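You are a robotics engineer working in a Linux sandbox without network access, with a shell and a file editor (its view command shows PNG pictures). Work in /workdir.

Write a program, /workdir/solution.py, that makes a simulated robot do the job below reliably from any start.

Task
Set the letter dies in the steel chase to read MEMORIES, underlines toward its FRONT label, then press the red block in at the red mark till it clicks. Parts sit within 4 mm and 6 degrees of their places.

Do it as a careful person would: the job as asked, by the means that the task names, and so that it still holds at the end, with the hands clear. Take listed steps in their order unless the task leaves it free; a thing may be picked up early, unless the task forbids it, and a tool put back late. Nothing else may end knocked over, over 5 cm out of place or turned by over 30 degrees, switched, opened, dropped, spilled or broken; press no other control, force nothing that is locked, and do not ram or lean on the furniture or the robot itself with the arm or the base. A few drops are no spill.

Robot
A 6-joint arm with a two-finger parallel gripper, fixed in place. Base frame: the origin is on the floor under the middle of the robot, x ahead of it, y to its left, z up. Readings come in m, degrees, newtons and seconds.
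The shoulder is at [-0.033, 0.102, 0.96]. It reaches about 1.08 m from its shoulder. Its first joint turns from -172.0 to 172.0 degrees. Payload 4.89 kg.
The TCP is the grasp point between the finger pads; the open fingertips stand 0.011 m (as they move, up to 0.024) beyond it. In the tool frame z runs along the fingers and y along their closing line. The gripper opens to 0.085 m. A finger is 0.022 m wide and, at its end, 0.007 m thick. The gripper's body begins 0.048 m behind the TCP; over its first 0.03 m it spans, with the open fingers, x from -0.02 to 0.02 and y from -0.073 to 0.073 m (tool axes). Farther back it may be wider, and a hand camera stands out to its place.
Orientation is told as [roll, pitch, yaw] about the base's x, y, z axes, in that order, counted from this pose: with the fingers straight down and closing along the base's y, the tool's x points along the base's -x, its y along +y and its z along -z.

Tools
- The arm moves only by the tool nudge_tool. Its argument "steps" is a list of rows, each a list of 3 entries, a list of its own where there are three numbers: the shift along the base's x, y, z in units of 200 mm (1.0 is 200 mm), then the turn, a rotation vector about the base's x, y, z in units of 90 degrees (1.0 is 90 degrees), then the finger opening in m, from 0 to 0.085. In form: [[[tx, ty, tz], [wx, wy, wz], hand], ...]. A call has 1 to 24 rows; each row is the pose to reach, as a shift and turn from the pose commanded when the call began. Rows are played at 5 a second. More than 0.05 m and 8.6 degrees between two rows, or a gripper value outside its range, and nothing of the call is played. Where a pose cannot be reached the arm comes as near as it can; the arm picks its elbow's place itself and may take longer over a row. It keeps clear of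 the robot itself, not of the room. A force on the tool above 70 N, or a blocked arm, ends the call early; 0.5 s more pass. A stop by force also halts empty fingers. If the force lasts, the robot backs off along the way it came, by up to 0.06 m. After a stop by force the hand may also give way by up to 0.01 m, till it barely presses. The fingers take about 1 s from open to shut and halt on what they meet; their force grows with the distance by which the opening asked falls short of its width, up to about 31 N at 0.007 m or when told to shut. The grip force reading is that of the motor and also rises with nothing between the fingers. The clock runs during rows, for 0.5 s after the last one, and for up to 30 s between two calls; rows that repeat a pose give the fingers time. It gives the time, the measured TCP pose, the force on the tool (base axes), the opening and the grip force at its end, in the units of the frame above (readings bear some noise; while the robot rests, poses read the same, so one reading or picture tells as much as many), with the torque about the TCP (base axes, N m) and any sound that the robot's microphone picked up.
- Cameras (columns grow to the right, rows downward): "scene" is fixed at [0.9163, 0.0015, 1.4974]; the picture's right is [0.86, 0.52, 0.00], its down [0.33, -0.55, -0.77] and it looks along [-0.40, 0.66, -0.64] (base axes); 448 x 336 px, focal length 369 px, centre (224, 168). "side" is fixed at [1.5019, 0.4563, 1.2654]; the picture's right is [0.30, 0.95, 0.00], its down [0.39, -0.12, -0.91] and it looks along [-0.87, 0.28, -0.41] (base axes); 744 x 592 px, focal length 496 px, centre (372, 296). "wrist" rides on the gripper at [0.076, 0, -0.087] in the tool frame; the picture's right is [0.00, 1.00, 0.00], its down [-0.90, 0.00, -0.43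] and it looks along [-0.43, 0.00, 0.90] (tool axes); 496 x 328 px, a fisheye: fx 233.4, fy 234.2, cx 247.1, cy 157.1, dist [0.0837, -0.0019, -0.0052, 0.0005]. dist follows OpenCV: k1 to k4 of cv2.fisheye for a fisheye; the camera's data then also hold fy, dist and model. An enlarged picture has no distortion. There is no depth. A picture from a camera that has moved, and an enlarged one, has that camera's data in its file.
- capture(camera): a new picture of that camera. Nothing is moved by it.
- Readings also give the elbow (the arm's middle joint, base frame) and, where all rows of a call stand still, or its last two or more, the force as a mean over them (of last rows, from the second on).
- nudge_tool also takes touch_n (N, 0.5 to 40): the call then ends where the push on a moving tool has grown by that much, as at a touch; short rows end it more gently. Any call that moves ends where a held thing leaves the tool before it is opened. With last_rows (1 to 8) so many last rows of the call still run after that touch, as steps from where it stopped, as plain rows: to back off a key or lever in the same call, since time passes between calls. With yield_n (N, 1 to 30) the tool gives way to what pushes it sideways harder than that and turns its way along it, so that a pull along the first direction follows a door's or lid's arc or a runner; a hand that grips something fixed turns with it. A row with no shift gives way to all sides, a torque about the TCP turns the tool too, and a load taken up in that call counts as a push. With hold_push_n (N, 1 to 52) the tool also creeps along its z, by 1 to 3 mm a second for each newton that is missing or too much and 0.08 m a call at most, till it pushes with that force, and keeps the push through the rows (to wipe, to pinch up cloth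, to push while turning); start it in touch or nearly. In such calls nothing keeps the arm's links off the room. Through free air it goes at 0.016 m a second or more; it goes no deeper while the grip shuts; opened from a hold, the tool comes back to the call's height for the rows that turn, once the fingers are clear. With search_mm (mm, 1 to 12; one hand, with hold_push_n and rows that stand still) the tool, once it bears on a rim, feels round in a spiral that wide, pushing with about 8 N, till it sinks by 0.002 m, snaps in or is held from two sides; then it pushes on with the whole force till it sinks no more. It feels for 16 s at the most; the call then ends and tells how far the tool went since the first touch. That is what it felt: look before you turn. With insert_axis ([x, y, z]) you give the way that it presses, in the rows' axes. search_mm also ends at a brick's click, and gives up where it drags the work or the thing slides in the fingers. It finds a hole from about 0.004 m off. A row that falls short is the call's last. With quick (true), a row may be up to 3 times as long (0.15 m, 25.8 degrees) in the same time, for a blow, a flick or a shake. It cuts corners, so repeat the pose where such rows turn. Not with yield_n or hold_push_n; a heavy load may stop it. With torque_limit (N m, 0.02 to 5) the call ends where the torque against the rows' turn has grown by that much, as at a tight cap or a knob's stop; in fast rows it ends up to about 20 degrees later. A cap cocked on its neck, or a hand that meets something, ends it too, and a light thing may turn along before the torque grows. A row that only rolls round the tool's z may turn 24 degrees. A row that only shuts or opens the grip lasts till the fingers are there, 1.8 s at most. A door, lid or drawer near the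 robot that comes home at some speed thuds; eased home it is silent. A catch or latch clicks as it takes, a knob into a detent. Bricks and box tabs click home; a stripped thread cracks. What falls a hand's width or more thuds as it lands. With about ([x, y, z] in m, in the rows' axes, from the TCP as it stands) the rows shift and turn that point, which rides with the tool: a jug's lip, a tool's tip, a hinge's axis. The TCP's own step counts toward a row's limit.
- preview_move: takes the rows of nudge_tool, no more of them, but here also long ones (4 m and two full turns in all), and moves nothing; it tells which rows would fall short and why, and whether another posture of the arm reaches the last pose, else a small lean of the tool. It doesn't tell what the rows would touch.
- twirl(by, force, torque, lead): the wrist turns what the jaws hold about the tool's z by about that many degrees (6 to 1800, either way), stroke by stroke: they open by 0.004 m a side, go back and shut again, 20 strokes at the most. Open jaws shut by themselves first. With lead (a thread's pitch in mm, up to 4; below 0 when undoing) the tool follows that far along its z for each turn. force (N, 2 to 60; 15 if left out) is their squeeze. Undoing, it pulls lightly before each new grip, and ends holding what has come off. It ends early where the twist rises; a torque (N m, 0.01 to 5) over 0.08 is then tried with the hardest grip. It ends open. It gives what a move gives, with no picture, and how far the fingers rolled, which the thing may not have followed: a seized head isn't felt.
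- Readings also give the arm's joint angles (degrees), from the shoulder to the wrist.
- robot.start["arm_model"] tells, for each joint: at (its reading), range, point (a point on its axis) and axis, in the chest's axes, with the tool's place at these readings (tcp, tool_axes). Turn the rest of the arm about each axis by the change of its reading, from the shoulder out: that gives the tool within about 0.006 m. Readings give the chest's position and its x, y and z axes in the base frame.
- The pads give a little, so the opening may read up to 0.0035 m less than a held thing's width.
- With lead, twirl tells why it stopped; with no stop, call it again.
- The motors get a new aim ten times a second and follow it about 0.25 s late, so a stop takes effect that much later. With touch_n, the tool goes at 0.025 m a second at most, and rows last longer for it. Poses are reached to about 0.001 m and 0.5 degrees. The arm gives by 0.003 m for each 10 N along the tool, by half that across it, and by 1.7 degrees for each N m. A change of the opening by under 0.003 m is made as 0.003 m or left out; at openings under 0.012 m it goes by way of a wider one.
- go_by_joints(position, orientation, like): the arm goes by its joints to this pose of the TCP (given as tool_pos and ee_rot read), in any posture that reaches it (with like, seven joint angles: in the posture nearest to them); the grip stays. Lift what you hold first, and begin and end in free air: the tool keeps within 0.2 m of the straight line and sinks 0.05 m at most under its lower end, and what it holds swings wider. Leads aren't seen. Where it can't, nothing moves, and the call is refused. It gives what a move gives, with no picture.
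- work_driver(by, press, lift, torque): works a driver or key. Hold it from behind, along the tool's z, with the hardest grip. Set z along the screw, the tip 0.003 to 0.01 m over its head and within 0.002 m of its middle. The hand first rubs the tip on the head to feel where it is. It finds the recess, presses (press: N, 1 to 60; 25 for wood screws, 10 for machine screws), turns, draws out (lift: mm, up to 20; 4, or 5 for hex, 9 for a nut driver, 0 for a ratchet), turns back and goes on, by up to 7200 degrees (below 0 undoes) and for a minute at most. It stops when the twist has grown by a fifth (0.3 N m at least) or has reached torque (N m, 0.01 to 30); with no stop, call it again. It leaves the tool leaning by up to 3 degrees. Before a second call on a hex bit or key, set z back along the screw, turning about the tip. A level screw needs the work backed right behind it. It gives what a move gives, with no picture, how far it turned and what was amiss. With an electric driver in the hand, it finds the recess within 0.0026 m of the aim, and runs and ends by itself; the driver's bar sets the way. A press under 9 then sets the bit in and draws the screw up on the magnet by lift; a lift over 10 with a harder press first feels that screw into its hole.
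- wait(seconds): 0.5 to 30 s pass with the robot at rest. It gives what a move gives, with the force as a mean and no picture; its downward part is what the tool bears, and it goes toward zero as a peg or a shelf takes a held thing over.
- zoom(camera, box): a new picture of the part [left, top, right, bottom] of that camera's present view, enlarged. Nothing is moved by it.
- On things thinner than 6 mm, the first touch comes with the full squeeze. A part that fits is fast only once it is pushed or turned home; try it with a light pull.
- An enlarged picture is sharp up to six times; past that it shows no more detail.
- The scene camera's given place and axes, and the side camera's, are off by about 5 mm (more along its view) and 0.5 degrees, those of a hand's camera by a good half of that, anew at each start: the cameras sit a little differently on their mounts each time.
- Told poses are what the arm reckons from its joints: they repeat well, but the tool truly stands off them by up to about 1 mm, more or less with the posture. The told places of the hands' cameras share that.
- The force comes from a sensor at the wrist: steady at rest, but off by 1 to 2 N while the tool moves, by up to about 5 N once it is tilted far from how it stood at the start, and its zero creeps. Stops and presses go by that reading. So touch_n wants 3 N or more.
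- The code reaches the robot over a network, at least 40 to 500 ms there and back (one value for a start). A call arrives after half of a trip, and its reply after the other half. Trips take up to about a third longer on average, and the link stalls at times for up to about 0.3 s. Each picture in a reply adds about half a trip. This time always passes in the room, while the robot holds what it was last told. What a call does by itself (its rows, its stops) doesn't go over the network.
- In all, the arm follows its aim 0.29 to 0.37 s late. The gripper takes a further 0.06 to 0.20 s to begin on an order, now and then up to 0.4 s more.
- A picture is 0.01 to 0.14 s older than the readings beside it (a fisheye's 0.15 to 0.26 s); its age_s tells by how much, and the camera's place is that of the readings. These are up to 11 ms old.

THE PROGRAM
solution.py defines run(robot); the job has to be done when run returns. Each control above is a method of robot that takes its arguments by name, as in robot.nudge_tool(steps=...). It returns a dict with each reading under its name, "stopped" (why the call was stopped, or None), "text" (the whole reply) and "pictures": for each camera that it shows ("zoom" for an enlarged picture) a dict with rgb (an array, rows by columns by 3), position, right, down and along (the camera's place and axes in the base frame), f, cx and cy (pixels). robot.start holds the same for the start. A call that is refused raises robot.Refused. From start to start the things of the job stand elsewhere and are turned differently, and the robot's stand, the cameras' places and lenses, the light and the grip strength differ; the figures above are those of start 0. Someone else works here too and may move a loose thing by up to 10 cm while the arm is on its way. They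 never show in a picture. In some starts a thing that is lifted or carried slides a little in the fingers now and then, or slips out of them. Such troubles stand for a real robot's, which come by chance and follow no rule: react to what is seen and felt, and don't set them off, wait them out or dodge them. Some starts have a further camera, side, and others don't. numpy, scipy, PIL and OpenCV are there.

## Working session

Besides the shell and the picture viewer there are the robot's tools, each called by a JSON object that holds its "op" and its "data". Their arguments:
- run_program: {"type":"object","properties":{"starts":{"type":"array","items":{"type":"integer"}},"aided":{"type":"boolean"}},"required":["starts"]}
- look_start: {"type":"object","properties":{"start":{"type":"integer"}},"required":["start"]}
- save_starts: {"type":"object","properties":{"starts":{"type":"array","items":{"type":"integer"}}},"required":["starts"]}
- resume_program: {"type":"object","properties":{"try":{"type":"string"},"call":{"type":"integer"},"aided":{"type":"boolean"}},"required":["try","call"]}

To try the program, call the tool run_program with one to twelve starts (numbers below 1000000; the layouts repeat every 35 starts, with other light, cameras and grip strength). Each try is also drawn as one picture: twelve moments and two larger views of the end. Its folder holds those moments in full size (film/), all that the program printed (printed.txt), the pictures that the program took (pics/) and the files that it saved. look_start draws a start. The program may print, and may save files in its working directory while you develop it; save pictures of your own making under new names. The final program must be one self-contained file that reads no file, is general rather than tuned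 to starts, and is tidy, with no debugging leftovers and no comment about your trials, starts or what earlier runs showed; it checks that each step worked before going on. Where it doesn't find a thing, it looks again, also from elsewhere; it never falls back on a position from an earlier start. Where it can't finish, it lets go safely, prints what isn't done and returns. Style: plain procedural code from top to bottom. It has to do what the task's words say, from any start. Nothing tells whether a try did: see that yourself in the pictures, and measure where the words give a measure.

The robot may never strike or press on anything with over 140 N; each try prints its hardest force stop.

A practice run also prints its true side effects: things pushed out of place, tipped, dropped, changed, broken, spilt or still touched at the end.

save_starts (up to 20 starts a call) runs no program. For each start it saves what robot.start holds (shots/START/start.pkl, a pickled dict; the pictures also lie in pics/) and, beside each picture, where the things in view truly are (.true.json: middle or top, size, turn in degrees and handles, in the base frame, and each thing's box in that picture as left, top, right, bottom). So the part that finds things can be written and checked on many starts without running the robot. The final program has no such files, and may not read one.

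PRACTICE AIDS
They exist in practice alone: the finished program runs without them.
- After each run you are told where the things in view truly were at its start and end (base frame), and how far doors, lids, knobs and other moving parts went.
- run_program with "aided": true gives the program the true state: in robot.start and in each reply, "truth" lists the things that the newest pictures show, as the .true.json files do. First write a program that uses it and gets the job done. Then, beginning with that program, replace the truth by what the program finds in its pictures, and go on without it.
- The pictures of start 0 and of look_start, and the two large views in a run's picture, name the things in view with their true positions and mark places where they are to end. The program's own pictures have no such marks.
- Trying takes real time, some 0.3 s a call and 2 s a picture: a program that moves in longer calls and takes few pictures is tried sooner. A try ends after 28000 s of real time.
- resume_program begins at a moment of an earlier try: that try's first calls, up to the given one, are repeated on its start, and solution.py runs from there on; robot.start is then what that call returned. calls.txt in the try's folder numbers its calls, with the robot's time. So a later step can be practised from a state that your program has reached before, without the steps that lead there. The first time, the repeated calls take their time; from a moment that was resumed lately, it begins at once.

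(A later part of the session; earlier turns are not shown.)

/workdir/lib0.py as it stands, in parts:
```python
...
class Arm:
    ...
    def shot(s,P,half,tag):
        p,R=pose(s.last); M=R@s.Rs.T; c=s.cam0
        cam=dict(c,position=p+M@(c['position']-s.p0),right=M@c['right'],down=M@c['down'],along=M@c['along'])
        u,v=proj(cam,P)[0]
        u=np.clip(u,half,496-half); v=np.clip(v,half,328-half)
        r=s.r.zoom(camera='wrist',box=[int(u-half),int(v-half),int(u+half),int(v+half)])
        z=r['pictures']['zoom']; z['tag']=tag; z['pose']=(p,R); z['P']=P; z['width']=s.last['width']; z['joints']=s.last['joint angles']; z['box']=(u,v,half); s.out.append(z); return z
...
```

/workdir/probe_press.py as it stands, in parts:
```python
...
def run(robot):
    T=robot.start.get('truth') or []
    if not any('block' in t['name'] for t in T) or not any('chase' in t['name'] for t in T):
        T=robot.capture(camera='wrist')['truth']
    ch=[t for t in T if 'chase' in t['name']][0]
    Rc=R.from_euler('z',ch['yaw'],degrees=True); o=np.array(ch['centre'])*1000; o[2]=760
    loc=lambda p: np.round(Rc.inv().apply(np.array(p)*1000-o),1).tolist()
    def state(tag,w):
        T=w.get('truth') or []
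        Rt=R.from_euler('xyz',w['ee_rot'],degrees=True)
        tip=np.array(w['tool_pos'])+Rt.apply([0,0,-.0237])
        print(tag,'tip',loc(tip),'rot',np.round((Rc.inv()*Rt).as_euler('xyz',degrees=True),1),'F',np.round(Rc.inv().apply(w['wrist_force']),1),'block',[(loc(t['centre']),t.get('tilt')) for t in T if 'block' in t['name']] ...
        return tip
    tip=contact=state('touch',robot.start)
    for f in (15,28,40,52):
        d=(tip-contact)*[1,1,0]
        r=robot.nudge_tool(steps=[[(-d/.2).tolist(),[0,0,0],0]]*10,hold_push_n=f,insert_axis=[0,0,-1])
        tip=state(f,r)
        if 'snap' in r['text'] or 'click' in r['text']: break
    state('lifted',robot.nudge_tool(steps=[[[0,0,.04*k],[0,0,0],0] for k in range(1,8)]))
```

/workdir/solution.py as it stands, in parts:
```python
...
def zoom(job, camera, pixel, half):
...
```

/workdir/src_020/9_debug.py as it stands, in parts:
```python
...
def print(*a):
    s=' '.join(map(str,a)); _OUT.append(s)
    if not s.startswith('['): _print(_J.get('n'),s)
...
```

{"op": "run_program", "data": {"starts": [2006,2044,2094,2113,2168,2190,2227,2265,2294,2331,2349,2388], "aided": false}}

```text
start 2006: the program ran to its end; ended at 2641 s after 1344 calls; force stops 0; side effects: none; picture: runs/025_start2006/film.png
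truly, at the start (base frame, m): steel chase middle [0.795, 0.627, 0.769], turned -64.0 degrees; letter die middle [0.721, 0.481, 0.773], turned -7.0 degrees; letter die middle [0.717, 0.564, 0.773], turned -97.0 degrees; letter die middle [0.569, 0.647, 0.773], turned -114.0 degrees; letter die middle [0.681, 0.595, 0.773], turned 48.0 degrees; letter die middle [0.661, 0.552, 0.773], turned -76.0 degrees; letter die middle [0.799, 0.408, 0.773], turned -112.0 degrees; letter die middle [0.775, 0.495, 0.773], turned 143.0 degrees; letter die middle [0.633, 0.651, 0.773], turned -21.0 degrees; locking block middle [0.838, 0.439, 0.768], turned -132.0 degrees
truly, at the end (base frame, m): steel chase middle [0.795, 0.627, 0.769], turned -64.0 degrees; letter die middle [0.767, 0.686, 0.781], turned -64.0 degrees; letter die middle [0.774, 0.671, 0.781], turned -64.0 degrees; letter die middle [0.781, 0.657, 0.781], turned -64.0 degrees; letter die middle [0.788, 0.643, 0.781], turned -64.0 degrees; letter die middle [0.795, 0.628, 0.781], turned -64.0 degrees; letter die middle [0.802, 0.614, 0.781], turned -64.0 degrees; letter die middle [0.809, 0.599, 0.781], turned -64.0 degrees; letter die middle [0.667, 0.566, 0.773], turned -75.0 degrees; locking block middle [0.838, 0.439, 0.768], turned -132.0 degrees; window frame middle [0.623, 0.942, 0.761], turned -49.0 degrees; card tag middle [0.981, 0.872, 0.761], turned -42.0 degrees; card tag middle [1.03, 0.814, 0.761], turned -48.0 degrees
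truly, parts that move: album cover turns from 0 (shut) to 255 (open) degrees: 24.8 at the start, 24.8 to 24.8 on the way, 24.8 at the end; striped album page turns from 0 (shut) to 255 (open) degrees: 9.3 at the start, 9.3 to 9.3 on the way, 9.3 at the end
Looking again, as the fingers missed the S.
Not done: 7 of 8 dies are set, and they aren't locked.

start 2044: the program ran to its end; ended at 2078 s after 985 calls; force stops 1, the hardest at 306 N; side effects: none; picture: runs/025_start2044/film.png
truly, at the start (base frame, m): steel chase middle [0.786, 0.649, 0.769], turned -48.0 degrees; letter die middle [0.771, 0.44, 0.773], turned -47.0 degrees; letter die middle [0.743, 0.584, 0.773], turned -103.0 degrees; letter die middle [0.658, 0.606, 0.773], turned -46.0 degrees; letter die middle [0.692, 0.652, 0.773], turned 79.0 degrees; letter die middle [0.561, 0.612, 0.773], turned 115.0 degrees; letter die middle [0.651, 0.48, 0.773], turned -135.0 degrees; letter die middle [0.628, 0.541, 0.773], turned 56.0 degrees; letter die middle [0.579, 0.663, 0.773], turned 4.0 degrees; locking block middle [0.726, 0.487, 0.768], turned 71.0 degrees
truly, at the end (base frame, m): steel chase middle [0.805, 0.668, 0.769], turned -49.0 degrees; letter die middle [0.795, 0.68, 0.781], turned -48.0 degrees; letter die middle [0.784, 0.693, 0.781], turned -49.0 degrees; letter die middle [0.672, 0.543, 0.771], turned 135.0 degrees; letter die middle [0.805, 0.668, 0.781], turned -47.0 degrees; letter die middle [0.816, 0.656, 0.781], turned -47.0 degrees; letter die middle [0.826, 0.644, 0.781], turned -47.0 degrees; letter die middle [0.837, 0.632, 0.781], turned -47.0 degrees; letter die middle [0.906, 0.632, 0.768], turned -96.0 degrees; locking block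 middle [0.849, 0.62, 0.785], turned 131.0 degrees; card tag middle [1.016, 0.808, 0.761], turned -52.0 degrees; card tag middle [0.971, 0.87, 0.761], turned -46.0 degrees; card tag middle [1.067, 0.753, 0.761], turned -47.0 degrees; tulle piece middle [0.904, 0.965, 0.763], its own corners [[0.834, 0.977, 0.76], [0.909, 0.9, 0.76], [0.972, 0.952, 0.76], [0.898, 1.03, 0.76]], 100% lying open; window frame middle [0.62, 0.967, 0.761], turned -53.0 degrees; window backing middle [0.703, 1.036, 0.761], turned -48.0 degrees
truly, parts that move: album cover turns from 0 (shut) to 255 (open) degrees: 24.8 at the start, 24.8 to 24.8 on the way, 24.8 at the end; striped album page turns from 0 (shut) to 255 (open) degrees: 9.3 at the start, 9.3 to 9.3 on the way, 9.3 at the end; flowered album page turns from 0 (shut) to 255 (open) degrees: 9.6 at the start, 9.6 to 9.6 on the way, 9.6 at the end
Looking again, as a part has slipped out of the fingers.
Looking again, as a part has slipped out of the fingers.
Looking again, as the red block didn't click.
Looking again, as the R is no longer where it was.
Looking again, as the fingers missed the fallen die.
Looking again, as the fingers missed the fallen die.
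Looking again, as the I is no longer where it was.
Looking again, as the fingers met something beside the fallen die.
Looking again, as the fingers met something beside the fallen die.
Looking again, as the fingers met something beside the fallen die.
Looking again, as the fingers met something beside the fallen die.
Looking again, as the fingers met something beside the fallen die.
Looking again, as the fingers missed the fallen die.
Looking again, as the fingers missed the fallen die.
Looking again, as the fingers missed the fallen die.
Looking again, as the fingers missed the fallen die.
Looking again, as the chase is no longer where it was.
Looking again, as the M is no longer where it was.
Looking again, as the R is no longer where it was.
Looking again, as the E is no longer where it was.
Looking again, as there is no way to grip the fallen die.
Looking again, as the R is no longer where it was.
Looking again, as there is no way to grip the fallen die.
Looking again, as there is no way to grip the fallen die.
Not done: 0 of 8 dies are set, and they aren't locked.

start 2094: the program ran to its end; ended at 434 s after 189 calls; force stops 0; side effects: none; picture: runs/025_start2094/film.png
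truly, at the start (base frame, m): steel chase middle [0.722, 0.469, 0.769], turned 146.0 degrees; letter die middle [0.678, 0.244, 0.773], turned -99.0 degrees; letter die middle [0.622, 0.436, 0.773], turned 99.0 degrees; letter die middle [0.497, 0.513, 0.773], turned -66.0 degrees; letter die middle [0.638, 0.361, 0.773], turned 10.0 degrees; letter die middle [0.59, 0.408, 0.773], turned -80.0 degrees; letter die middle [0.612, 0.267, 0.773], turned -128.0 degrees; letter die middle [0.718, 0.302, 0.773], turned 136.0 degrees; letter die middle [0.598, 0.599, 0.773], turned -41.0 degrees; locking block middle [0.795, 0.281, 0.768], turned 84.0 degrees
truly, at the end (base frame, m): steel chase middle [0.722, 0.469, 0.769], turned 146.0 degrees; letter die middle [0.75, 0.451, 0.781], turned 146.0 degrees; letter die middle [0.763, 0.442, 0.781], turned 146.0 degrees; letter die middle [0.776, 0.432, 0.781], turned 146.0 degrees; letter die middle [0.736, 0.46, 0.781], turned 146.0 degrees; letter die middle [0.724, 0.469, 0.781], turned 146.0 degrees; letter die middle [0.71, 0.478, 0.781], turned 146.0 degrees; letter die middle [0.697, 0.486, 0.781], turned 146.0 degrees; letter die middle [0.684, 0.496, 0.781], turned 146.0 degrees; locking block middle [0.669, 0.506, 0.781], turned 146.0 degrees; card tag middle [0.948, 0.644, 0.761], turned -50.0 degrees; card tag middle [0.901, 0.704, 0.761], turned -44.0 degrees; card tag middle [1.001, 0.59, 0.761], turned -45.0 degrees; tulle piece middle [0.83, 0.796, 0.763], its own corners [[0.76, 0.806, 0.76], [0.838, 0.732, 0.76], [0.899, 0.786, 0.76], [0.821, 0.86, 0.76]], 100% lying open; window frame middle [0.546, 0.787, 0.761], turned -51.0 degrees; window backing middle [0.627, 0.859, 0.761], turned -46.0 degrees
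truly, parts that move: album cover turns from 0 (shut) to 255 (open) degrees: 24.8 at the start, 24.8 to 24.8 on the way, 24.8 at the end; striped album page turns from 0 (shut) to 255 (open) degrees: 9.3 at the start, 9.3 to 9.3 on the way, 9.3 at the end; flowered album page turns from 0 (shut) to 255 (open) degrees: 9.6 at the start, 9.6 to 9.6 on the way, 9.6 at the end; dotted album page turns from 0 (shut) to 255 (open) degrees: 2.8 at the start, 2.8 to 2.8 on the way, 2.8 at the end
Done: the chase reads MEMORIES and the red block has clicked in.

start 2113: the program ran to its end; ended at 408 s after 195 calls; force stops 0; side effects: none; picture: runs/025_start2113/film.png
truly, at the start (base frame, m): steel chase middle [0.764, 0.566, 0.769], turned -27.0 degrees; letter die middle [0.715, 0.425, 0.773], turned 79.0 degrees; letter die middle [0.681, 0.682, 0.773], turned 9.0 degrees; letter die middle [0.519, 0.623, 0.773], turned -4.0 degrees; letter die middle [0.75, 0.458, 0.773], turned 53.0 degrees; letter die middle [0.587, 0.626, 0.773], turned 160.0 degrees; letter die middle [0.748, 0.371, 0.773], turned -119.0 degrees; letter die middle [0.56, 0.542, 0.773], turned 162.0 degrees; letter die middle [0.573, 0.676, 0.773], turned -13.0 degrees; locking block middle [0.832, 0.404, 0.768], turned -61.0 degrees
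truly, at the end (base frame, m): steel chase middle [0.764, 0.566, 0.769], turned -27.0 degrees; letter die middle [0.706, 0.595, 0.781], turned -27.0 degrees; letter die middle [0.72, 0.588, 0.781], turned -27.0 degrees; letter die middle [0.734, 0.581, 0.781], turned -27.0 degrees; letter die middle [0.749, 0.574, 0.781], turned -27.0 degrees; letter die middle [0.763, 0.566, 0.781], turned -27.0 degrees; letter die middle [0.777, 0.559, 0.781], turned -27.0 degrees; letter die middle [0.792, 0.552, 0.781], turned -27.0 degrees; letter die middle [0.806, 0.545, 0.781], turned -27.0 degrees; locking block middle [0.822, 0.537, 0.781], turned 153.0 degrees; card tag middle [0.971, 0.801, 0.761], turned -45.0 degrees; card tag middle [1.028, 0.752, 0.761], turned -40.0 degrees; card tag middle [0.919, 0.857, 0.761], turned -39.0 degrees; tulle piece middle [0.841, 0.943, 0.763], its own corners [[0.769, 0.946, 0.76], [0.854, 0.879, 0.76], [0.91, 0.938, 0.76], [0.826, 1.006, 0.76]], 100% lying open; large tulle bow middle [1.151, 0.475, 0.956], its own corners [[1.187, 0.429, 0.947], [1.141, 0.482, 0.978], [1.128, 0.491, 0.924], [1.117, 0.515, 0.932]], 33% lying open; window frame middle [0.558, 0.91, 0.761], turned -46.0 degrees
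truly, parts that move: album cover turns from 0 (shut) to 255 (open) degrees: 24.8 at the start, 24.8 to 24.8 on the way, 24.8 at the end; striped album page turns from 0 (shut) to 255 (open) degrees: 9.3 at the start, 9.3 to 9.3 on the way, 9.3 at the end; flowered album page turns from 0 (shut) to 255 (open) degrees: 9.6 at the start, 9.6 to 9.6 on the way, 9.6 at the end; dotted album page turns from 0 (shut) to 255 (open) degrees: 2.8 at the start, 2.8 to 2.8 on the way, 2.8 at the end
Done: the chase reads MEMORIES and the red block has clicked in.

start 2168: the program ran to its end; ended at 932 s after 428 calls; force stops 0; side effects: none; picture: runs/025_start2168/film.png
truly, at the start (base frame, m): steel chase middle [0.636, 0.668, 0.769], turned -25.0 degrees; letter die middle [0.61, 0.509, 0.773], turned 117.0 degrees; letter die middle [0.713, 0.535, 0.773], turned 70.0 degrees; letter die middle [0.441, 0.681, 0.773], turned -6.0 degrees; letter die middle [0.745, 0.562, 0.773], turned 64.0 degrees; letter die middle [0.609, 0.566, 0.773], turned -56.0 degrees; letter die middle [0.77, 0.464, 0.773], turned -126.0 degrees; letter die middle [0.542, 0.534, 0.773], turned 128.0 degrees; letter die middle [0.504, 0.711, 0.773], turned -37.0 degrees; locking block middle [0.812, 0.555, 0.773], turned -21.0 degrees
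truly, at the end (base frame, m): steel chase middle [0.636, 0.668, 0.769], turned -25.0 degrees; letter die middle [0.578, 0.696, 0.781], turned -25.0 degrees; letter die middle [0.664, 0.654, 0.781], turned -25.0 degrees; letter die middle [0.606, 0.682, 0.781], turned -25.0 degrees; letter die middle [0.621, 0.675, 0.781], turned -25.0 degrees; letter die middle [0.635, 0.669, 0.781], turned -25.0 degrees; letter die middle [0.65, 0.662, 0.781], turned -25.0 degrees; letter die middle [0.592, 0.689, 0.781], turned -25.0 degrees; letter die middle [0.679, 0.648, 0.781], turned -25.0 degrees; locking block middle [0.695, 0.64, 0.781], turned 155.0 degrees; card tag middle [0.882, 0.864, 0.761], turned -44.0 degrees; card tag middle [0.829, 0.919, 0.761], turned -38.0 degrees; window frame middle [0.467, 0.967, 0.761], turned -45.0 degrees; card tag middle [0.94, 0.816, 0.761], turned -39.0 degrees; tulle piece middle [0.749, 1.004, 0.763], its own corners [[0.678, 1.006, 0.76], [0.763, 0.94, 0.76], [0.819, 1.0, 0.76], [0.734, 1.067, 0.76]], 100% lying open; window backing middle [0.54, 1.046, 0.761], turned -40.0 degrees
truly, parts that move: album cover turns from 0 (shut) to 255 (open) degrees: 24.8 at the start, 24.8 to 24.8 on the way, 24.8 at the end; striped album page turns from 0 (shut) to 255 (open) degrees: 9.3 at the start, 9.3 to 9.3 on the way, 9.3 at the end; flowered album page turns from 0 (shut) to 255 (open) degrees: 9.6 at the start, 9.6 to 9.6 on the way, 9.6 at the end; dotted album page turns from 0 (shut) to 255 (open) degrees: 2.8 at the start, 2.8 to 2.8 on the way, 2.8 at the end
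Looking again, as a part has slipped out of the fingers.
Looking again, as a part has slipped out of the fingers.
Looking again, as the fingers missed the O.
Looking again, as a part has slipped out of the fingers.
Looking again, as a part has slipped out of the fingers.
Looking again, as a part has slipped out of the fingers.
Done: the chase reads MEMORIES and the red block has clicked in.

start 2190: the program ran to its end; ended at 509 s after 223 calls; force stops 0; side effects: none; picture: runs/025_start2190/film.png
truly, at the start (base frame, m): steel chase middle [0.741, 0.426, 0.769], turned -47.0 degrees; letter die middle [0.768, 0.24, 0.773], turned -95.0 degrees; letter die middle [0.853, 0.347, 0.773], turned 5.0 degrees; letter die middle [0.65, 0.372, 0.773], turned -49.0 degrees; letter die middle [0.734, 0.284, 0.773], turned -58.0 degrees; letter die middle [0.591, 0.334, 0.773], turned -66.0 degrees; letter die middle [0.743, 0.176, 0.773], turned -172.0 degrees; letter die middle [0.623, 0.408, 0.773], turned 137.0 degrees; letter die middle [0.573, 0.467, 0.773], turned 0.0 degrees; locking block middle [0.786, 0.298, 0.773], turned -8.0 degrees
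truly, at the end (base frame, m): steel chase middle [0.741, 0.426, 0.769], turned -47.0 degrees; letter die middle [0.719, 0.45, 0.781], turned -47.0 degrees; letter die middle [0.763, 0.404, 0.781], turned -47.0 degrees; letter die middle [0.697, 0.474, 0.781], turned -47.0 degrees; letter die middle [0.73, 0.438, 0.781], turned -47.0 degrees; letter die middle [0.741, 0.427, 0.781], turned -47.0 degrees; letter die middle [0.752, 0.415, 0.781], turned -47.0 degrees; letter die middle [0.708, 0.462, 0.781], turned -47.0 degrees; letter die middle [0.773, 0.392, 0.781], turned -47.0 degrees; locking block middle [0.785, 0.379, 0.781], turned -47.0 degrees; window frame middle [0.634, 0.748, 0.761], turned -54.0 degrees; card tag middle [0.984, 0.647, 0.761], turned -47.0 degrees; card tag middle [1.028, 0.584, 0.761], turned -53.0 degrees; card tag middle [1.078, 0.529, 0.761], turned -48.0 degrees; tulle piece middle [0.918, 0.743, 0.763], its own corners [[0.848, 0.756, 0.76], [0.922, 0.678, 0.76], [0.986, 0.729, 0.76], [0.913, 0.807, 0.76]], 100% lying open; window backing middle [0.718, 0.816, 0.761], turned -49.0 degrees
Looking again, as the fingers missed the R.
Looking again, as a part has slipped out of the fingers.
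Done: the chase reads MEMORIES and the red block has clicked in.

start 2227: the program ran to its end; ended at 430 s after 209 calls; force stops 0; side effects: none; picture: runs/025_start2227/film.png
truly, at the start (base frame, m): steel chase middle [0.762, 0.508, 0.769], turned -69.0 degrees; letter die middle [0.694, 0.356, 0.773], turned -57.0 degrees; letter die middle [0.649, 0.606, 0.773], turned -72.0 degrees; letter die middle [0.573, 0.572, 0.773], turned -42.0 degrees; letter die middle [0.661, 0.493, 0.773], turned -111.0 degrees; letter die middle [0.596, 0.494, 0.773], turned -47.0 degrees; letter die middle [0.801, 0.35, 0.773], turned 171.0 degrees; letter die middle [0.574, 0.444, 0.773], turned -135.0 degrees; letter die middle [0.68, 0.655, 0.773], turned -13.0 degrees; locking block middle [0.862, 0.371, 0.768], turned -140.0 degrees
truly, at the end (base frame, m): steel chase middle [0.762, 0.508, 0.769], turned -69.0 degrees; letter die middle [0.738, 0.568, 0.781], turned -69.0 degrees; letter die middle [0.744, 0.554, 0.781], turned -69.0 degrees; letter die middle [0.75, 0.539, 0.781], turned -69.0 degrees; letter die middle [0.756, 0.524, 0.781], turned -69.0 degrees; letter die middle [0.762, 0.509, 0.781], turned -69.0 degrees; letter die middle [0.767, 0.494, 0.781], turned -69.0 degrees; letter die middle [0.773, 0.479, 0.781], turned -69.0 degrees; letter die middle [0.779, 0.464, 0.781], turned -69.0 degrees; locking block middle [0.785, 0.447, 0.781], turned -69.0 degrees; card tag middle [0.994, 0.709, 0.761], turned -52.0 degrees; card tag middle [0.949, 0.77, 0.761], turned -46.0 degrees; card tag middle [1.045, 0.654, 0.761], turned -47.0 degrees; tulle piece middle [0.882, 0.865, 0.763], its own corners [[0.811, 0.877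, 0.76], [0.887, 0.8, 0.76], [0.95, 0.853, 0.76], [0.875, 0.929, 0.76]], 100% lying open; window frame middle [0.597, 0.866, 0.761], turned -53.0 degrees; large tulle bow middle [1.135, 0.364, 0.956], its own corners [[1.165, 0.314, 0.947], [1.125, 0.372, 0.978], [1.113, 0.383, 0.924], [1.105, 0.408, 0.932]], 33% lying open
truly, parts that move: album cover turns from 0 (shut) to 255 (open) degrees: 24.8 at the start, 24.8 to 24.8 on the way, 24.8 at the end; striped album page turns from 0 (shut) to 255 (open) degrees: 9.3 at the start, 9.3 to 9.3 on the way, 9.3 at the end; flowered album page turns from 0 (shut) to 255 (open) degrees: 9.6 at the start, 9.6 to 9.6 on the way, 9.6 at the end; dotted album page turns from 0 (shut) to 255 (open) degrees: 2.8 at the start, 2.8 to 2.8 on the way, 2.8 at the end
Done: the chase reads MEMORIES and the red block has clicked in.

start 2265: the program ran to its end; ended at 642 s after 312 calls; force stops 0; side effects: none; picture: runs/025_start2265/film.png
truly, at the start (base frame, m): steel chase middle [0.753, 0.594, 0.769], turned -42.0 degrees; letter die middle [0.715, 0.486, 0.773], turned -30.0 degrees; letter die middle [0.637, 0.567, 0.773], turned -24.0 degrees; letter die middle [0.532, 0.53, 0.773], turned -37.0 degrees; letter die middle [0.701, 0.54, 0.773], turned 61.0 degrees; letter die middle [0.57, 0.646, 0.773], turned -25.0 degrees; letter die middle [0.677, 0.431, 0.773], turned -111.0 degrees; letter die middle [0.6, 0.607, 0.773], turned 83.0 degrees; letter die middle [0.62, 0.67, 0.773], turned -21.0 degrees; locking block middle [0.842, 0.459, 0.773], turned -80.0 degrees
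truly, at the end (base frame, m): steel chase middle [0.753, 0.595, 0.769], turned -42.0 degrees; letter die middle [0.705, 0.638, 0.781], turned -42.0 degrees; letter die middle [0.717, 0.627, 0.781], turned -42.0 degrees; letter die middle [0.728, 0.616, 0.781], turned -42.0 degrees; letter die middle [0.74, 0.606, 0.781], turned -42.0 degrees; letter die middle [0.752, 0.595, 0.781], turned -42.0 degrees; letter die middle [0.765, 0.585, 0.781], turned -42.0 degrees; letter die middle [0.776, 0.574, 0.781], turned -42.0 degrees; letter die middle [0.788, 0.563, 0.781], turned -42.0 degrees; locking block middle [0.802, 0.552, 0.781], turned 139.0 degrees; card tag middle [0.976, 0.762, 0.761], turned -53.0 degrees; card tag middle [0.932, 0.824, 0.761], turned -47.0 degrees; card tag middle [1.026, 0.706, 0.761], turned -48.0 degrees; tulle piece middle [0.865, 0.92, 0.763], its own corners [[0.795, 0.933, 0.76], [0.869, 0.855, 0.76], [0.933, 0.906, 0.76], [0.859, 0.984, 0.76]], 100% lying open; window frame middle [0.581, 0.924, 0.761], turned -54.0 degrees; large tulle bow middle [1.111, 0.415, 0.956], its own corners [[1.141, 0.365, 0.947], [1.102, 0.424, 0.978], [1.09, 0.435, 0.924], [1.082, 0.46, 0.932]], 33% lying open
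truly, parts that move: album cover turns from 0 (shut) to 255 (open) degrees: 24.8 at the start, 24.8 to 24.8 on the way, 24.8 at the end; striped album page turns from 0 (shut) to 255 (open) degrees: 9.3 at the start, 9.3 to 9.3 on the way, 9.3 at the end; flowered album page turns from 0 (shut) to 255 (open) degrees: 9.6 at the start, 9.6 to 9.6 on the way, 9.6 at the end; dotted album page turns from 0 (shut) to 255 (open) degrees: 2.8 at the start, 2.8 to 2.8 on the way, 2.8 at the end
Looking again, as the fingers missed the R.
Looking again, as a part has slipped out of the fingers.
Looking again, as a part has slipped out of the fingers.
Done: the chase reads MEMORIES and the red block has clicked in.

start 2294: the program ran to its end; ended at 400 s after 188 calls; force stops 0; side effects: none; picture: runs/025_start2294/film.png
truly, at the start (base frame, m): steel chase middle [0.803, 0.524, 0.769], turned -43.0 degrees; letter die middle [0.679, 0.378, 0.773], turned -71.0 degrees; letter die middle [0.767, 0.456, 0.773], turned -41.0 degrees; letter die middle [0.611, 0.617, 0.773], turned 36.0 degrees; letter die middle [0.641, 0.485, 0.773], turned 10.0 degrees; letter die middle [0.631, 0.54, 0.773], turned -96.0 degrees; letter die middle [0.713, 0.423, 0.773], turned -148.0 degrees; letter die middle [0.691, 0.517, 0.773], turned 135.0 degrees; letter die middle [0.661, 0.586, 0.773], turned -52.0 degrees; locking block middle [0.886, 0.346, 0.768], turned 18.0 degrees
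truly, at the end (base frame, m): steel chase middle [0.803, 0.524, 0.769], turned -43.0 degrees; letter die middle [0.756, 0.568, 0.781], turned -43.0 degrees; letter die middle [0.768, 0.557, 0.781], turned -43.0 degrees; letter die middle [0.779, 0.546, 0.781], turned -43.0 degrees; letter die middle [0.791, 0.535, 0.781], turned -43.0 degrees; letter die middle [0.802, 0.524, 0.781], turned -43.0 degrees; letter die middle [0.814, 0.513, 0.781], turned -43.0 degrees; letter die middle [0.826, 0.503, 0.781], turned -43.0 degrees; letter die middle [0.838, 0.492, 0.781], turned -43.0 degrees; locking block middle [0.851, 0.48, 0.781], turned 137.0 degrees; card tag middle [1.025, 0.703, 0.761], turned -52.0 degrees; card tag middle [0.98, 0.764, 0.761], turned -46.0 degrees; card tag middle [1.076, 0.648, 0.761], turned -47.0 degrees; tulle piece middle [0.913, 0.86, 0.763], its own corners [[0.842, 0.871, 0.76], [0.918, 0.794, 0.76], [0.981, 0.847, 0.76], [0.906, 0.924, 0.76]], 100% lying open; window frame middle [0.628, 0.86, 0.761], turned -53.0 degrees; large tulle bow middle [1.165, 0.358, 0.956], its own corners [[1.195, 0.308, 0.947], [1.156, 0.366, 0.978], [1.144, 0.377, 0.924], [1.136, 0.402, 0.932]], 33% lying open
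truly, parts that move: album cover turns from 0 (shut) to 255 (open) degrees: 24.8 at the start, 24.8 to 24.8 on the way, 24.8 at the end; striped album page turns from 0 (shut) to 255 (open) degrees: 9.3 at the start, 9.3 to 9.3 on the way, 9.3 at the end; flowered album page turns from 0 (shut) to 255 (open) degrees: 9.6 at the start, 9.6 to 9.6 on the way, 9.6 at the end; dotted album page turns from 0 (shut) to 255 (open) degrees: 2.8 at the start, 2.8 to 2.8 on the way, 2.8 at the end
Done: the chase reads MEMORIES and the red block has clicked in.

start 2331: the program ran to its end; ended at 636 s after 309 calls; force stops 0; side effects: none; picture: runs/025_start2331/film.png
truly, at the start (base frame, m): steel chase middle [0.756, 0.557, 0.769], turned -84.0 degrees; letter die middle [0.673, 0.416, 0.773], turned -158.0 degrees; letter die middle [0.614, 0.532, 0.773], turned -63.0 degrees; letter die middle [0.528, 0.574, 0.773], turned 27.0 degrees; letter die middle [0.696, 0.456, 0.773], turned -87.0 degrees; letter die middle [0.581, 0.508, 0.773], turned -59.0 degrees; letter die middle [0.789, 0.318, 0.773], turned 20.0 degrees; letter die middle [0.717, 0.376, 0.773], turned 115.0 degrees; letter die middle [0.634, 0.631, 0.773], turned 8.0 degrees; locking block middle [0.831, 0.394, 0.773], turned -39.0 degrees
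truly, at the end (base frame, m): steel chase middle [0.756, 0.557, 0.769], turned -84.0 degrees; letter die middle [0.75, 0.622, 0.781], turned -84.0 degrees; letter die middle [0.76, 0.526, 0.781], turned -84.0 degrees; letter die middle [0.753, 0.59, 0.781], turned -84.0 degrees; letter die middle [0.755, 0.574, 0.781], turned -84.0 degrees; letter die middle [0.756, 0.558, 0.781], turned -84.0 degrees; letter die middle [0.758, 0.542, 0.781], turned -84.0 degrees; letter die middle [0.752, 0.606, 0.781], turned -84.0 degrees; letter die middle [0.761, 0.511, 0.781], turned -84.0 degrees; locking block middle [0.763, 0.493, 0.781], turned 96.0 degrees; card tag middle [0.986, 0.718, 0.761], turned -53.0 degrees; card tag middle [0.942, 0.78, 0.761], turned -47.0 degrees; card tag middle [1.036, 0.662, 0.761], turned -48.0 degrees; tulle piece middle [0.876, 0.876, 0.763], its own corners [[0.806, 0.889, 0.76], [0.88, 0.811, 0.76], [0.944, 0.862, 0.76], [0.87, 0.94, 0.76]], 100% lying open; window frame middle [0.592, 0.881, 0.761], turned -54.0 degrees; window backing middle [0.676, 0.949, 0.761], turned -49.0 degrees
truly, parts that move: album cover turns from 0 (shut) to 255 (open) degrees: 24.8 at the start, 24.8 to 24.8 on the way, 24.8 at the end; striped album page turns from 0 (shut) to 255 (open) degrees: 9.3 at the start, 9.3 to 9.3 on the way, 9.3 at the end; flowered album page turns from 0 (shut) to 255 (open) degrees: 9.6 at the start, 9.6 to 9.6 on the way, 9.6 at the end; dotted album page turns from 0 (shut) to 255 (open) degrees: 2.8 at the start, 2.8 to 2.8 on the way, 2.8 at the end
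Looking again, as a part has slipped out of the fingers.
Looking again, as a part has slipped out of the fingers.
Done: the chase reads MEMORIES and the red block has clicked in.

start 2349: the program ran to its end; ended at 347 s after 171 calls; force stops 0; side effects: none; picture: runs/025_start2349/film.png
truly, at the start (base frame, m): steel chase middle [0.766, 0.493, 0.769], turned -81.0 degrees; letter die middle [0.68, 0.362, 0.773], turned -44.0 degrees; letter die middle [0.643, 0.577, 0.773], turned -55.0 degrees; letter die middle [0.558, 0.611, 0.773], turned -73.0 degrees; letter die middle [0.693, 0.42, 0.773], turned 21.0 degrees; letter die middle [0.58, 0.447, 0.773], turned 87.0 degrees; letter die middle [0.747, 0.321, 0.773], turned -173.0 degrees; letter die middle [0.547, 0.479, 0.773], turned 17.0 degrees; letter die middle [0.615, 0.534, 0.773], turned -31.0 degrees; locking block middle [0.799, 0.299, 0.773], turned -46.0 degrees
truly, at the end (base frame, m): steel chase middle [0.766, 0.493, 0.769], turned -81.0 degrees; letter die middle [0.756, 0.558, 0.781], turned -81.0 degrees; letter die middle [0.758, 0.542, 0.781], turned -81.0 degrees; letter die middle [0.761, 0.526, 0.781], turned -81.0 degrees; letter die middle [0.764, 0.51, 0.781], turned -81.0 degrees; letter die middle [0.765, 0.494, 0.781], turned -81.0 degrees; letter die middle [0.768, 0.478, 0.781], turned -81.0 degrees; letter die middle [0.771, 0.463, 0.781], turned -81.0 degrees; letter die middle [0.773, 0.447, 0.781], turned -81.0 degrees; locking block middle [0.776, 0.429, 0.781], turned 100.0 degrees; card tag middle [0.992, 0.68, 0.761], turned -52.0 degrees; card tag middle [0.947, 0.742, 0.761], turned -46.0 degrees; card tag middle [1.043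, 0.625, 0.761], turned -47.0 degrees; tulle piece middle [0.88, 0.837, 0.763], its own corners [[0.81, 0.849, 0.76], [0.885, 0.772, 0.76], [0.948, 0.824, 0.76], [0.873, 0.901, 0.76]], 100% lying open; window frame middle [0.595, 0.839, 0.761], turned -53.0 degrees; large tulle bow middle [1.131, 0.334, 0.956], its own corners [[1.16, 0.284, 0.947], [1.121, 0.343, 0.978], [1.109, 0.354, 0.924], [1.101, 0.379, 0.932]], 33% lying open
truly, parts that move: large tulle bow knot turns from 0 (shut) to 188 (open) degrees: 0 at the start, 0 to 0 on the way, 0 at the end; album cover turns from 0 (shut) to 255 (open) degrees: 24.8 at the start, 24.8 to 24.8 on the way, 24.8 at the end; striped album page turns from 0 (shut) to 255 (open) degrees: 9.3 at the start, 9.3 to 9.3 on the way, 9.3 at the end; flowered album page turns from 0 (shut) to 255 (open) degrees: 9.6 at the start, 9.6 to 9.6 on the way, 9.6 at the end; dotted album page turns from 0 (shut) to 255 (open) degrees: 2.8 at the start, 2.8 to 2.8 on the way, 2.8 at the end
Done: the chase reads MEMORIES and the red block has clicked in.

start 2388: the program ran to its end; ended at 669 s after 283 calls; force stops 0; side effects: none; picture: runs/025_start2388/film.png
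truly, at the start (base frame, m): steel chase middle [0.567, 0.596, 0.769], turned -56.0 degrees; letter die middle [0.546, 0.423, 0.773], turned -28.0 degrees; letter die middle [0.442, 0.579, 0.773], turned 140.0 degrees; letter die middle [0.439, 0.673, 0.773], turned -58.0 degrees; letter die middle [0.525, 0.462, 0.773], turned 56.0 degrees; letter die middle [0.337, 0.591, 0.773], turned -82.0 degrees; letter die middle [0.706, 0.478, 0.773], turned -71.0 degrees; letter die middle [0.483, 0.429, 0.773], turned 151.0 degrees; letter die middle [0.403, 0.607, 0.773], turned -15.0 degrees; locking block middle [0.587, 0.459, 0.773], turned -52.0 degrees
truly, at the end (base frame, m): steel chase middle [0.567, 0.596, 0.769], turned -56.0 degrees; letter die middle [0.548, 0.624, 0.781], turned -56.0 degrees; letter die middle [0.539, 0.637, 0.781], turned -56.0 degrees; letter die middle [0.53, 0.65, 0.781], turned -56.0 degrees; letter die middle [0.557, 0.611, 0.781], turned -56.0 degrees; letter die middle [0.566, 0.597, 0.781], turned -56.0 degrees; letter die middle [0.575, 0.584, 0.781], turned -56.0 degrees; letter die middle [0.584, 0.571, 0.781], turned -56.0 degrees; letter die middle [0.592, 0.557, 0.781], turned -56.0 degrees; locking block middle [0.602, 0.542, 0.781], turned 124.0 degrees; card tag middle [0.74, 0.836, 0.761], turned -41.0 degrees; card tag middle [0.801, 0.793, 0.761], turned -36.0 degrees; card tag middle [0.683, 0.888, 0.761], turned -35.0 degrees; tulle piece middle [0.598, 0.967, 0.763], its own corners [[0.527, 0.965, 0.76], [0.616, 0.904, 0.76], [0.667, 0.968, 0.76], [0.578, 1.029, 0.76]], 100% lying open; large tulle bow middle [0.946, 0.526, 0.956], its own corners [[0.986, 0.483, 0.947], [0.935, 0.533, 0.978], [0.921, 0.541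, 0.924], [0.908, 0.564, 0.932]], 33% lying open; window frame middle [0.319, 0.91, 0.761], turned -42.0 degrees
truly, parts that move: album cover turns from 0 (shut) to 255 (open) degrees: 24.8 at the start, 24.8 to 24.8 on the way, 24.8 at the end; striped album page turns from 0 (shut) to 255 (open) degrees: 9.3 at the start, 9.3 to 9.3 on the way, 9.3 at the end; flowered album page turns from 0 (shut) to 255 (open) degrees: 9.6 at the start, 9.6 to 9.6 on the way, 9.6 at the end; dotted album page turns from 0 (shut) to 255 (open) degrees: 2.8 at the start, 2.8 to 2.8 on the way, 2.8 at the end
Looking again, as a part has slipped out of the fingers.
Looking again, as a part has slipped out of the fingers.
Looking again, as the fingers missed the R.
Looking again, as the fallen die is no longer where it was.
Looking again, as a part has slipped out of the fingers.
Done: the chase reads MEMORIES and the red block has clicked in.
```

```bash
cd /workdir && cp solution.py final_025.py && cp -r src src_025; grep -v -E "nudge_tool$|zoom$" runs/025_start2044/calls.txt | head; ls runs/025_start2044/pics | grep -c png; ls runs/025_start2044/pics | sort -n | head -3; ls runs/025_start2044/pics | sort -n | tail -2; ls runs/025_start2044/film; python - <<'E'
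for s in (2044,):
    L=[l.split() for l in open(f'runs/025_start{s}/calls.txt') if l[0].isdigit()]
    print(len(L),sum(l[3]=='zoom' for l in L))
    out=''
    for l in L:
        n=int(l[0])
        if n%100==1: out+=f'\n{n:4d} {l[1]:>7}s '
        out+='z' if l[3]=='zoom' else '.'
        if n%10==0: out+=' '
    print(out)
E
```

```text
428
000_scene.json
000_scene.png
000_side.json
1052_zoom.json
1052_zoom.png
00_0s.png
01_59s.png
02_107s.png
03_178s.png
04_291s.png
05_449s.png
06_728s.png
07_899s.png
08_1117s.png
09_1387s.png
10_1720s.png
11_2078s.png
985 425

   1     0.1s zzzz.z.z.z .z.z.z.z.z .zzz.z.... z......z.. ....z.z... .z......z. .....z.z.. ....z.z.z. zzz.z....z ......z... 
 101   197.7s ...z.z.... z.....z... .z......z. .....z..z. ....z..... .z......z. z....z.... ..z......z .z....z... z......z.. 
 201   401.0s ....z.z... .z......z. .....z.z.z .z......z. z.z.z.z.z. z....z.... .z.z.z.... z...z..... .......... z.z.z.z.z. 
 301   613.3s zzz.zzz..z ..z.z.z.z. z..z.z.z.z zz.zzz..z. .z.z.z.z.z .......z.z .z.zzz.zzz ..z..z.z.z .z.z...... z.z.z.zzz. 
 401   837.7s zzz..z..z. z.z.z.z..z .z.z.zzz.z zz..z..z.z .z.z.z.... z.z.z.zzz. zzz..z..z. z.z.z.z... .z.z.z.zzz .zzz..z..z 
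 501  1053.2s .z.z.z.z.. ..z.z.z.zz z.zzz..z.. z.z.z.z.z. ...z.z.z.z zz.zzz..z. .z.z.z.z.z ......z... ..z.z.z..z .z.z.z.z.. 
 601  1280.8s ..z.z.z.zz z.zzz..z.. z.z.z.z.z. ......z.z. z.z.z.zzz. zzz..z..z. z.z.z.z... ....z.z.z. z.z.zzz.zz z..z..z.z. 
 701  1493.0s z.z.z..... .z.z.z.z.z .z.z.z.z.z .z......z. z.z..z.z.z .z.z.z.z.z .z..z.z.z. z.z.z.z.z. z..z.z.z.z .z.z.z.z.z 
 801  1699.1s ..z.z.z.zz z.zzz..zzz .zzz.zzz.z zz.zzz.z.z .z.z.z..z. z.z.zzz.zz z..zzz.zzz .zzz.zzz.z zz.z.z.z.z .z..z.z.z. 
 901  1902.5s zzz.zzz..z zz.zzz.zzz .zzz.zzz.z .z.z.z.z.. z.z.z.zzz. zzz..zzz.z zz.zzz.zzz .zzz.z.z.z .z.z.
```

View /workdir/runs/025_start2044/film.png

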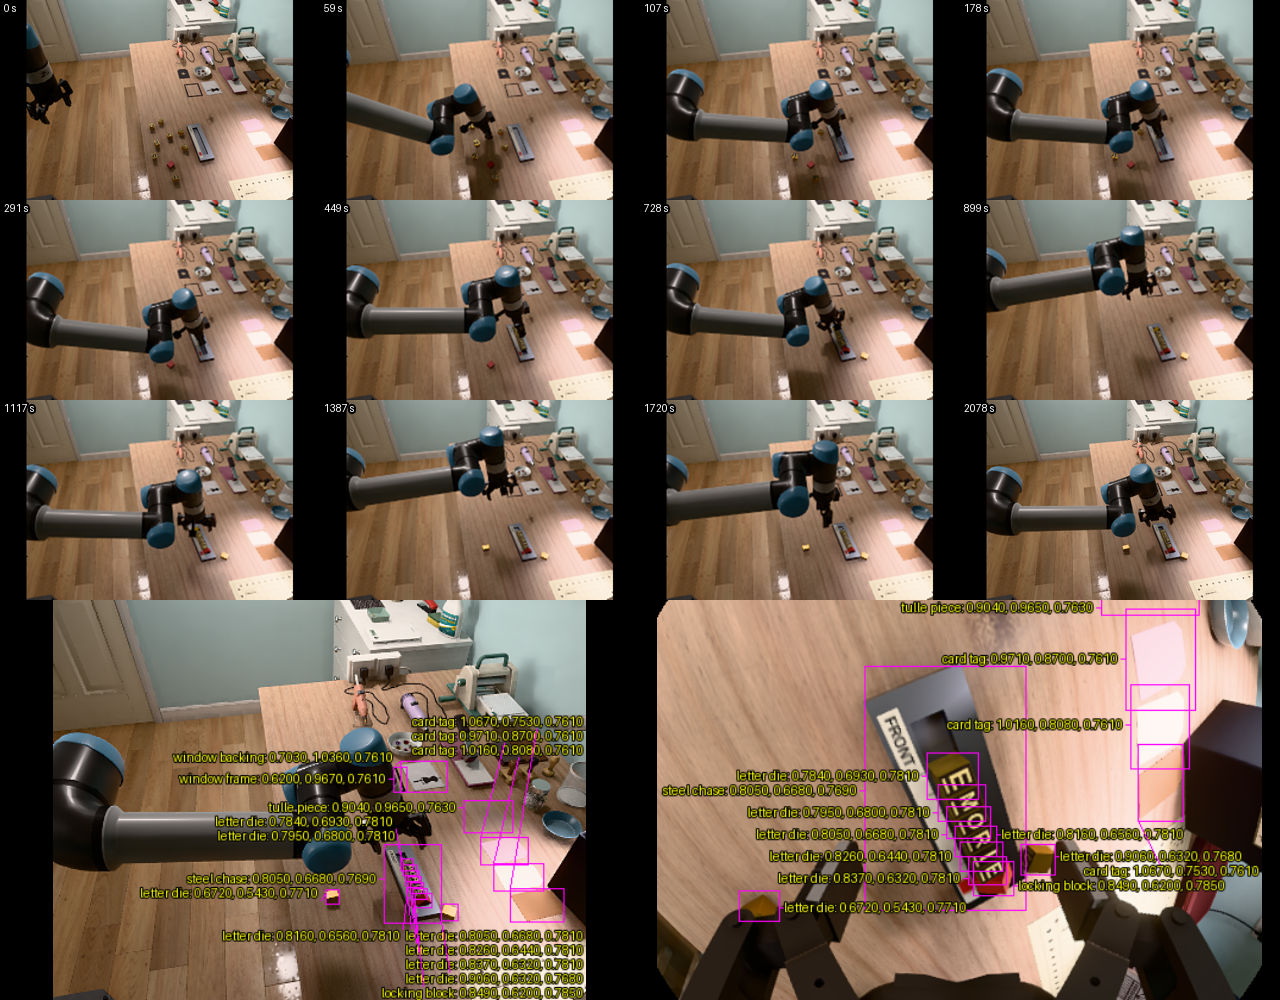

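```bash
cd /workdir && cat > pics.py <<'E'
# pics.py RUN call call ... -> m.jpg of the zooms taken at these calls
import sys,glob,cv2,numpy as np
d=glob.glob(f'runs/{sys.argv[1]}')[0]
calls=[int(l.split()[0]) for l in open(d+'/calls.txt') if l[0].isdigit() and l.split()[3]=='zoom']
fs=sorted(glob.glob(d+'/pics/*_zoom.png'),key=lambda f:int(f.split('/')[-1].split('_')[0]))
m=dict(zip(calls,fs)); ims=[]
for c in map(int,sys.argv[2:]):
    im=cv2.resize(cv2.imread(m[c]),(340,340),interpolation=cv2.INTER_AREA); cv2.putText(im,str(c),(6,24),0,0.8,(255,255,255),2); ims.append(im)
while len(ims)%4: ims.append(0*ims[0])
cv2.imwrite('m.jpg',np.vstack([np.hstack(ims[i:i+4]) for i in range(0,len(ims),4)]),[1,90])
E
python pics.py 025_start2044 239 241 251 256 262 266 271 275 279 291 293 295 2>&1 | tail -1; python - <<'E'
print([int(l.split()[0]) for l in open('runs/025_start2044/calls.txt') if l[0].isdigit() and l.split()[3]=='zoom' and 200<int(l.split()[0])<330])
E
sed -n 268,292p runs/025_start2044/calls.txt | awk '{printf "%s:%s%s ",$1,$2,($4=="zoom"?"z":"")}'
```

```text
KeyError: 279
[205, 207, 212, 219, 226, 228, 230, 232, 239, 241, 243, 245, 247, 249, 251, 256, 262, 264, 266, 271, 275, 291, 293, 295, 297, 299, 301, 302, 303, 305, 306, 307, 310, 313, 315, 317, 319, 321, 324, 326, 328]
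268:542.4 269:544.1 270:546.5 271:546.5z 272:549.4 273:551.8 274:553.7 275:553.8z 276:556.5 277:559.3 278:560.6 279:563.0 280:564.8 281:565.7 282:567.4 283:569.9 284:572.7 285:575.4 286:578.1 287:580.8 288:582.7 289:583.8 290:587.1 291:587.2z 292:590.6 
```

```bash
cd /workdir && python pics.py 025_start2044 232 239 241 256 271 275 291 293
```

```text
(no output)
```

View /workdir/m.jpg

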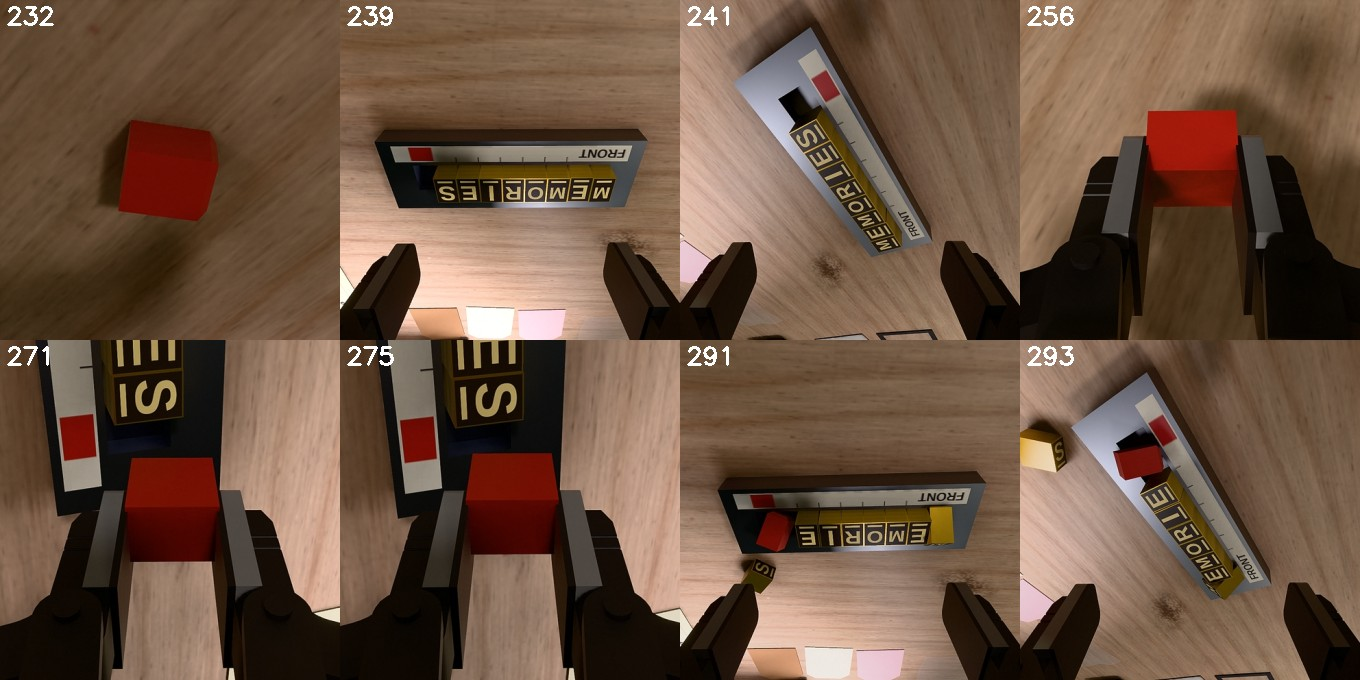

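```bash
cd /workdir && python - <<'E'
s=open('probe_press.py').read()
s=s.replace("    tip=contact=state('touch',robot.start)\n","""    def shot():
        robot.zoom(camera='wrist',box=[187,140,307,260])
    tip=contact=state('touch',robot.start); shot()
""").replace("        tip=state(f,r)\n","        tip=state(f,r); shot(); print('   ',r['stopped'],[(loc(t['centre']),t.get('tilt')) for t in r['truth'] if 'letter die' in t['name'] and t.get('tilt')])\n")
open('probe_press.py','w').write(s)
E
cp probe_press.py solution.py
```

```text
(no output)
```

{"op": "resume_program", "data": {"try": "025_start2044", "call": 283, "aided": true}}

```text
start 2044: the program ran to its end; ended at 583 s after 10 calls; force stops 1, the hardest at 306 N; side effects: none; picture: runs/026_start2044/film.png
truly, at the start (base frame, m): steel chase middle [0.786, 0.649, 0.769], turned -48.0 degrees; letter die middle [0.771, 0.44, 0.773], turned -47.0 degrees; letter die middle [0.743, 0.584, 0.773], turned -103.0 degrees; letter die middle [0.658, 0.606, 0.773], turned -46.0 degrees; letter die middle [0.692, 0.652, 0.773], turned 79.0 degrees; letter die middle [0.561, 0.612, 0.773], turned 115.0 degrees; letter die middle [0.651, 0.48, 0.773], turned -135.0 degrees; letter die middle [0.628, 0.541, 0.773], turned 56.0 degrees; letter die middle [0.579, 0.663, 0.773], turned 4.0 degrees; locking block middle [0.726, 0.487, 0.768], turned 71.0 degrees
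truly, at the end (base frame, m): steel chase middle [0.788, 0.652, 0.769], turned -47.0 degrees; letter die middle [0.766, 0.676, 0.781], turned -46.0 degrees; letter die middle [0.755, 0.687, 0.781], turned -46.0 degrees; letter die middle [0.745, 0.701, 0.785], turned -47.0 degrees; letter die middle [0.777, 0.664, 0.781], turned -46.0 degrees; letter die middle [0.788, 0.653, 0.781], turned -46.0 degrees; letter die middle [0.799, 0.641, 0.781], turned -47.0 degrees; letter die middle [0.811, 0.628, 0.781], turned -47.0 degrees; letter die middle [0.906, 0.632, 0.768], turned -96.0 degrees; locking block middle [0.829, 0.611, 0.785], turned 114.0 degrees; card tag middle [1.016, 0.808, 0.761], turned -52.0 degrees; card tag middle [1.067, 0.753, 0.761], turned -47.0 degrees; card tag middle [0.971, 0.87, 0.761], turned -46.0 degrees; large tulle bow middle [1.155, 0.462, 0.956], its own corners [[1.185, 0.413, 0.947], [1.146, 0.471, 0.978], [1.134, 0.482, 0.924], [1.126, 0.507, 0.932]], 33% lying open; card tag middle [1.172, 0.475, 0.825], turned -60.0 degrees; album cover middle [1.172, 0.418, 0.86], turned to 24.8 degrees (shut 0.0, open 255.0)
truly, parts that move: album cover turns from 0 (shut) to 255 (open) degrees: 24.8 at the start, 24.8 to 24.8 on the way, 24.8 at the end; striped album page turns from 0 (shut) to 255 (open) degrees: 9.3 at the start, 9.3 to 9.3 on the way, 9.3 at the end; flowered album page turns from 0 (shut) to 255 (open) degrees: 9.6 at the start, 9.6 to 9.6 on the way, 9.6 at the end
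touch tip [71.2, -0.7, 38.7] rot [17.4  0.2 -1.3] F [0.3 0.2 0.7] block [([57.9, 2.0, 25.0], 57)] []
15 tip [71.1, 0.0, 38.6] rot [17.8  0.  -1.2] F [ 0.2 -4.8 15.5] block [([57.9, 2.0, 26.0], 58)] []
    None [([-65.2, 2.0, 25.0], 44), ([95.1, 72.7, 8.0], 90)]
28 tip [71.1, 0.0, 38.4] rot [18.5  0.1 -1.2] F [ 0.1 -6.4 27.3] block [([57.9, 2.0, 25.0], 58)] []
    None [([-65.2, 2.0, 25.0], 44), ([95.1, 72.7, 8.0], 90)]
40 tip [71.2, 0.4, 38.4] rot [19.   0.3 -1.1] F [ -2.9 -10.4  39.5] block [([57.9, 2.0, 25.0], 58)] []
    None [([-65.2, 2.0, 25.0], 45), ([95.1, 72.7, 8.0], 90)]
52 tip [71.2, 0.6, 38.2] rot [19.7  0.5 -1.1] F [ -2.8 -10.9  51.3] block [([57.9, 2.0, 25.0], 58)] []
    None [([-65.2, 2.0, 25.0], 45), ([95.1, 72.7, 8.0], 90)]
lifted tip [71.6, -3.0, 57.6] rot [17.2 -0.2 -1.3] F [ 0.8  0.3 -0.2] block [([57.9, 2.0, 25.0], 58)] []
```

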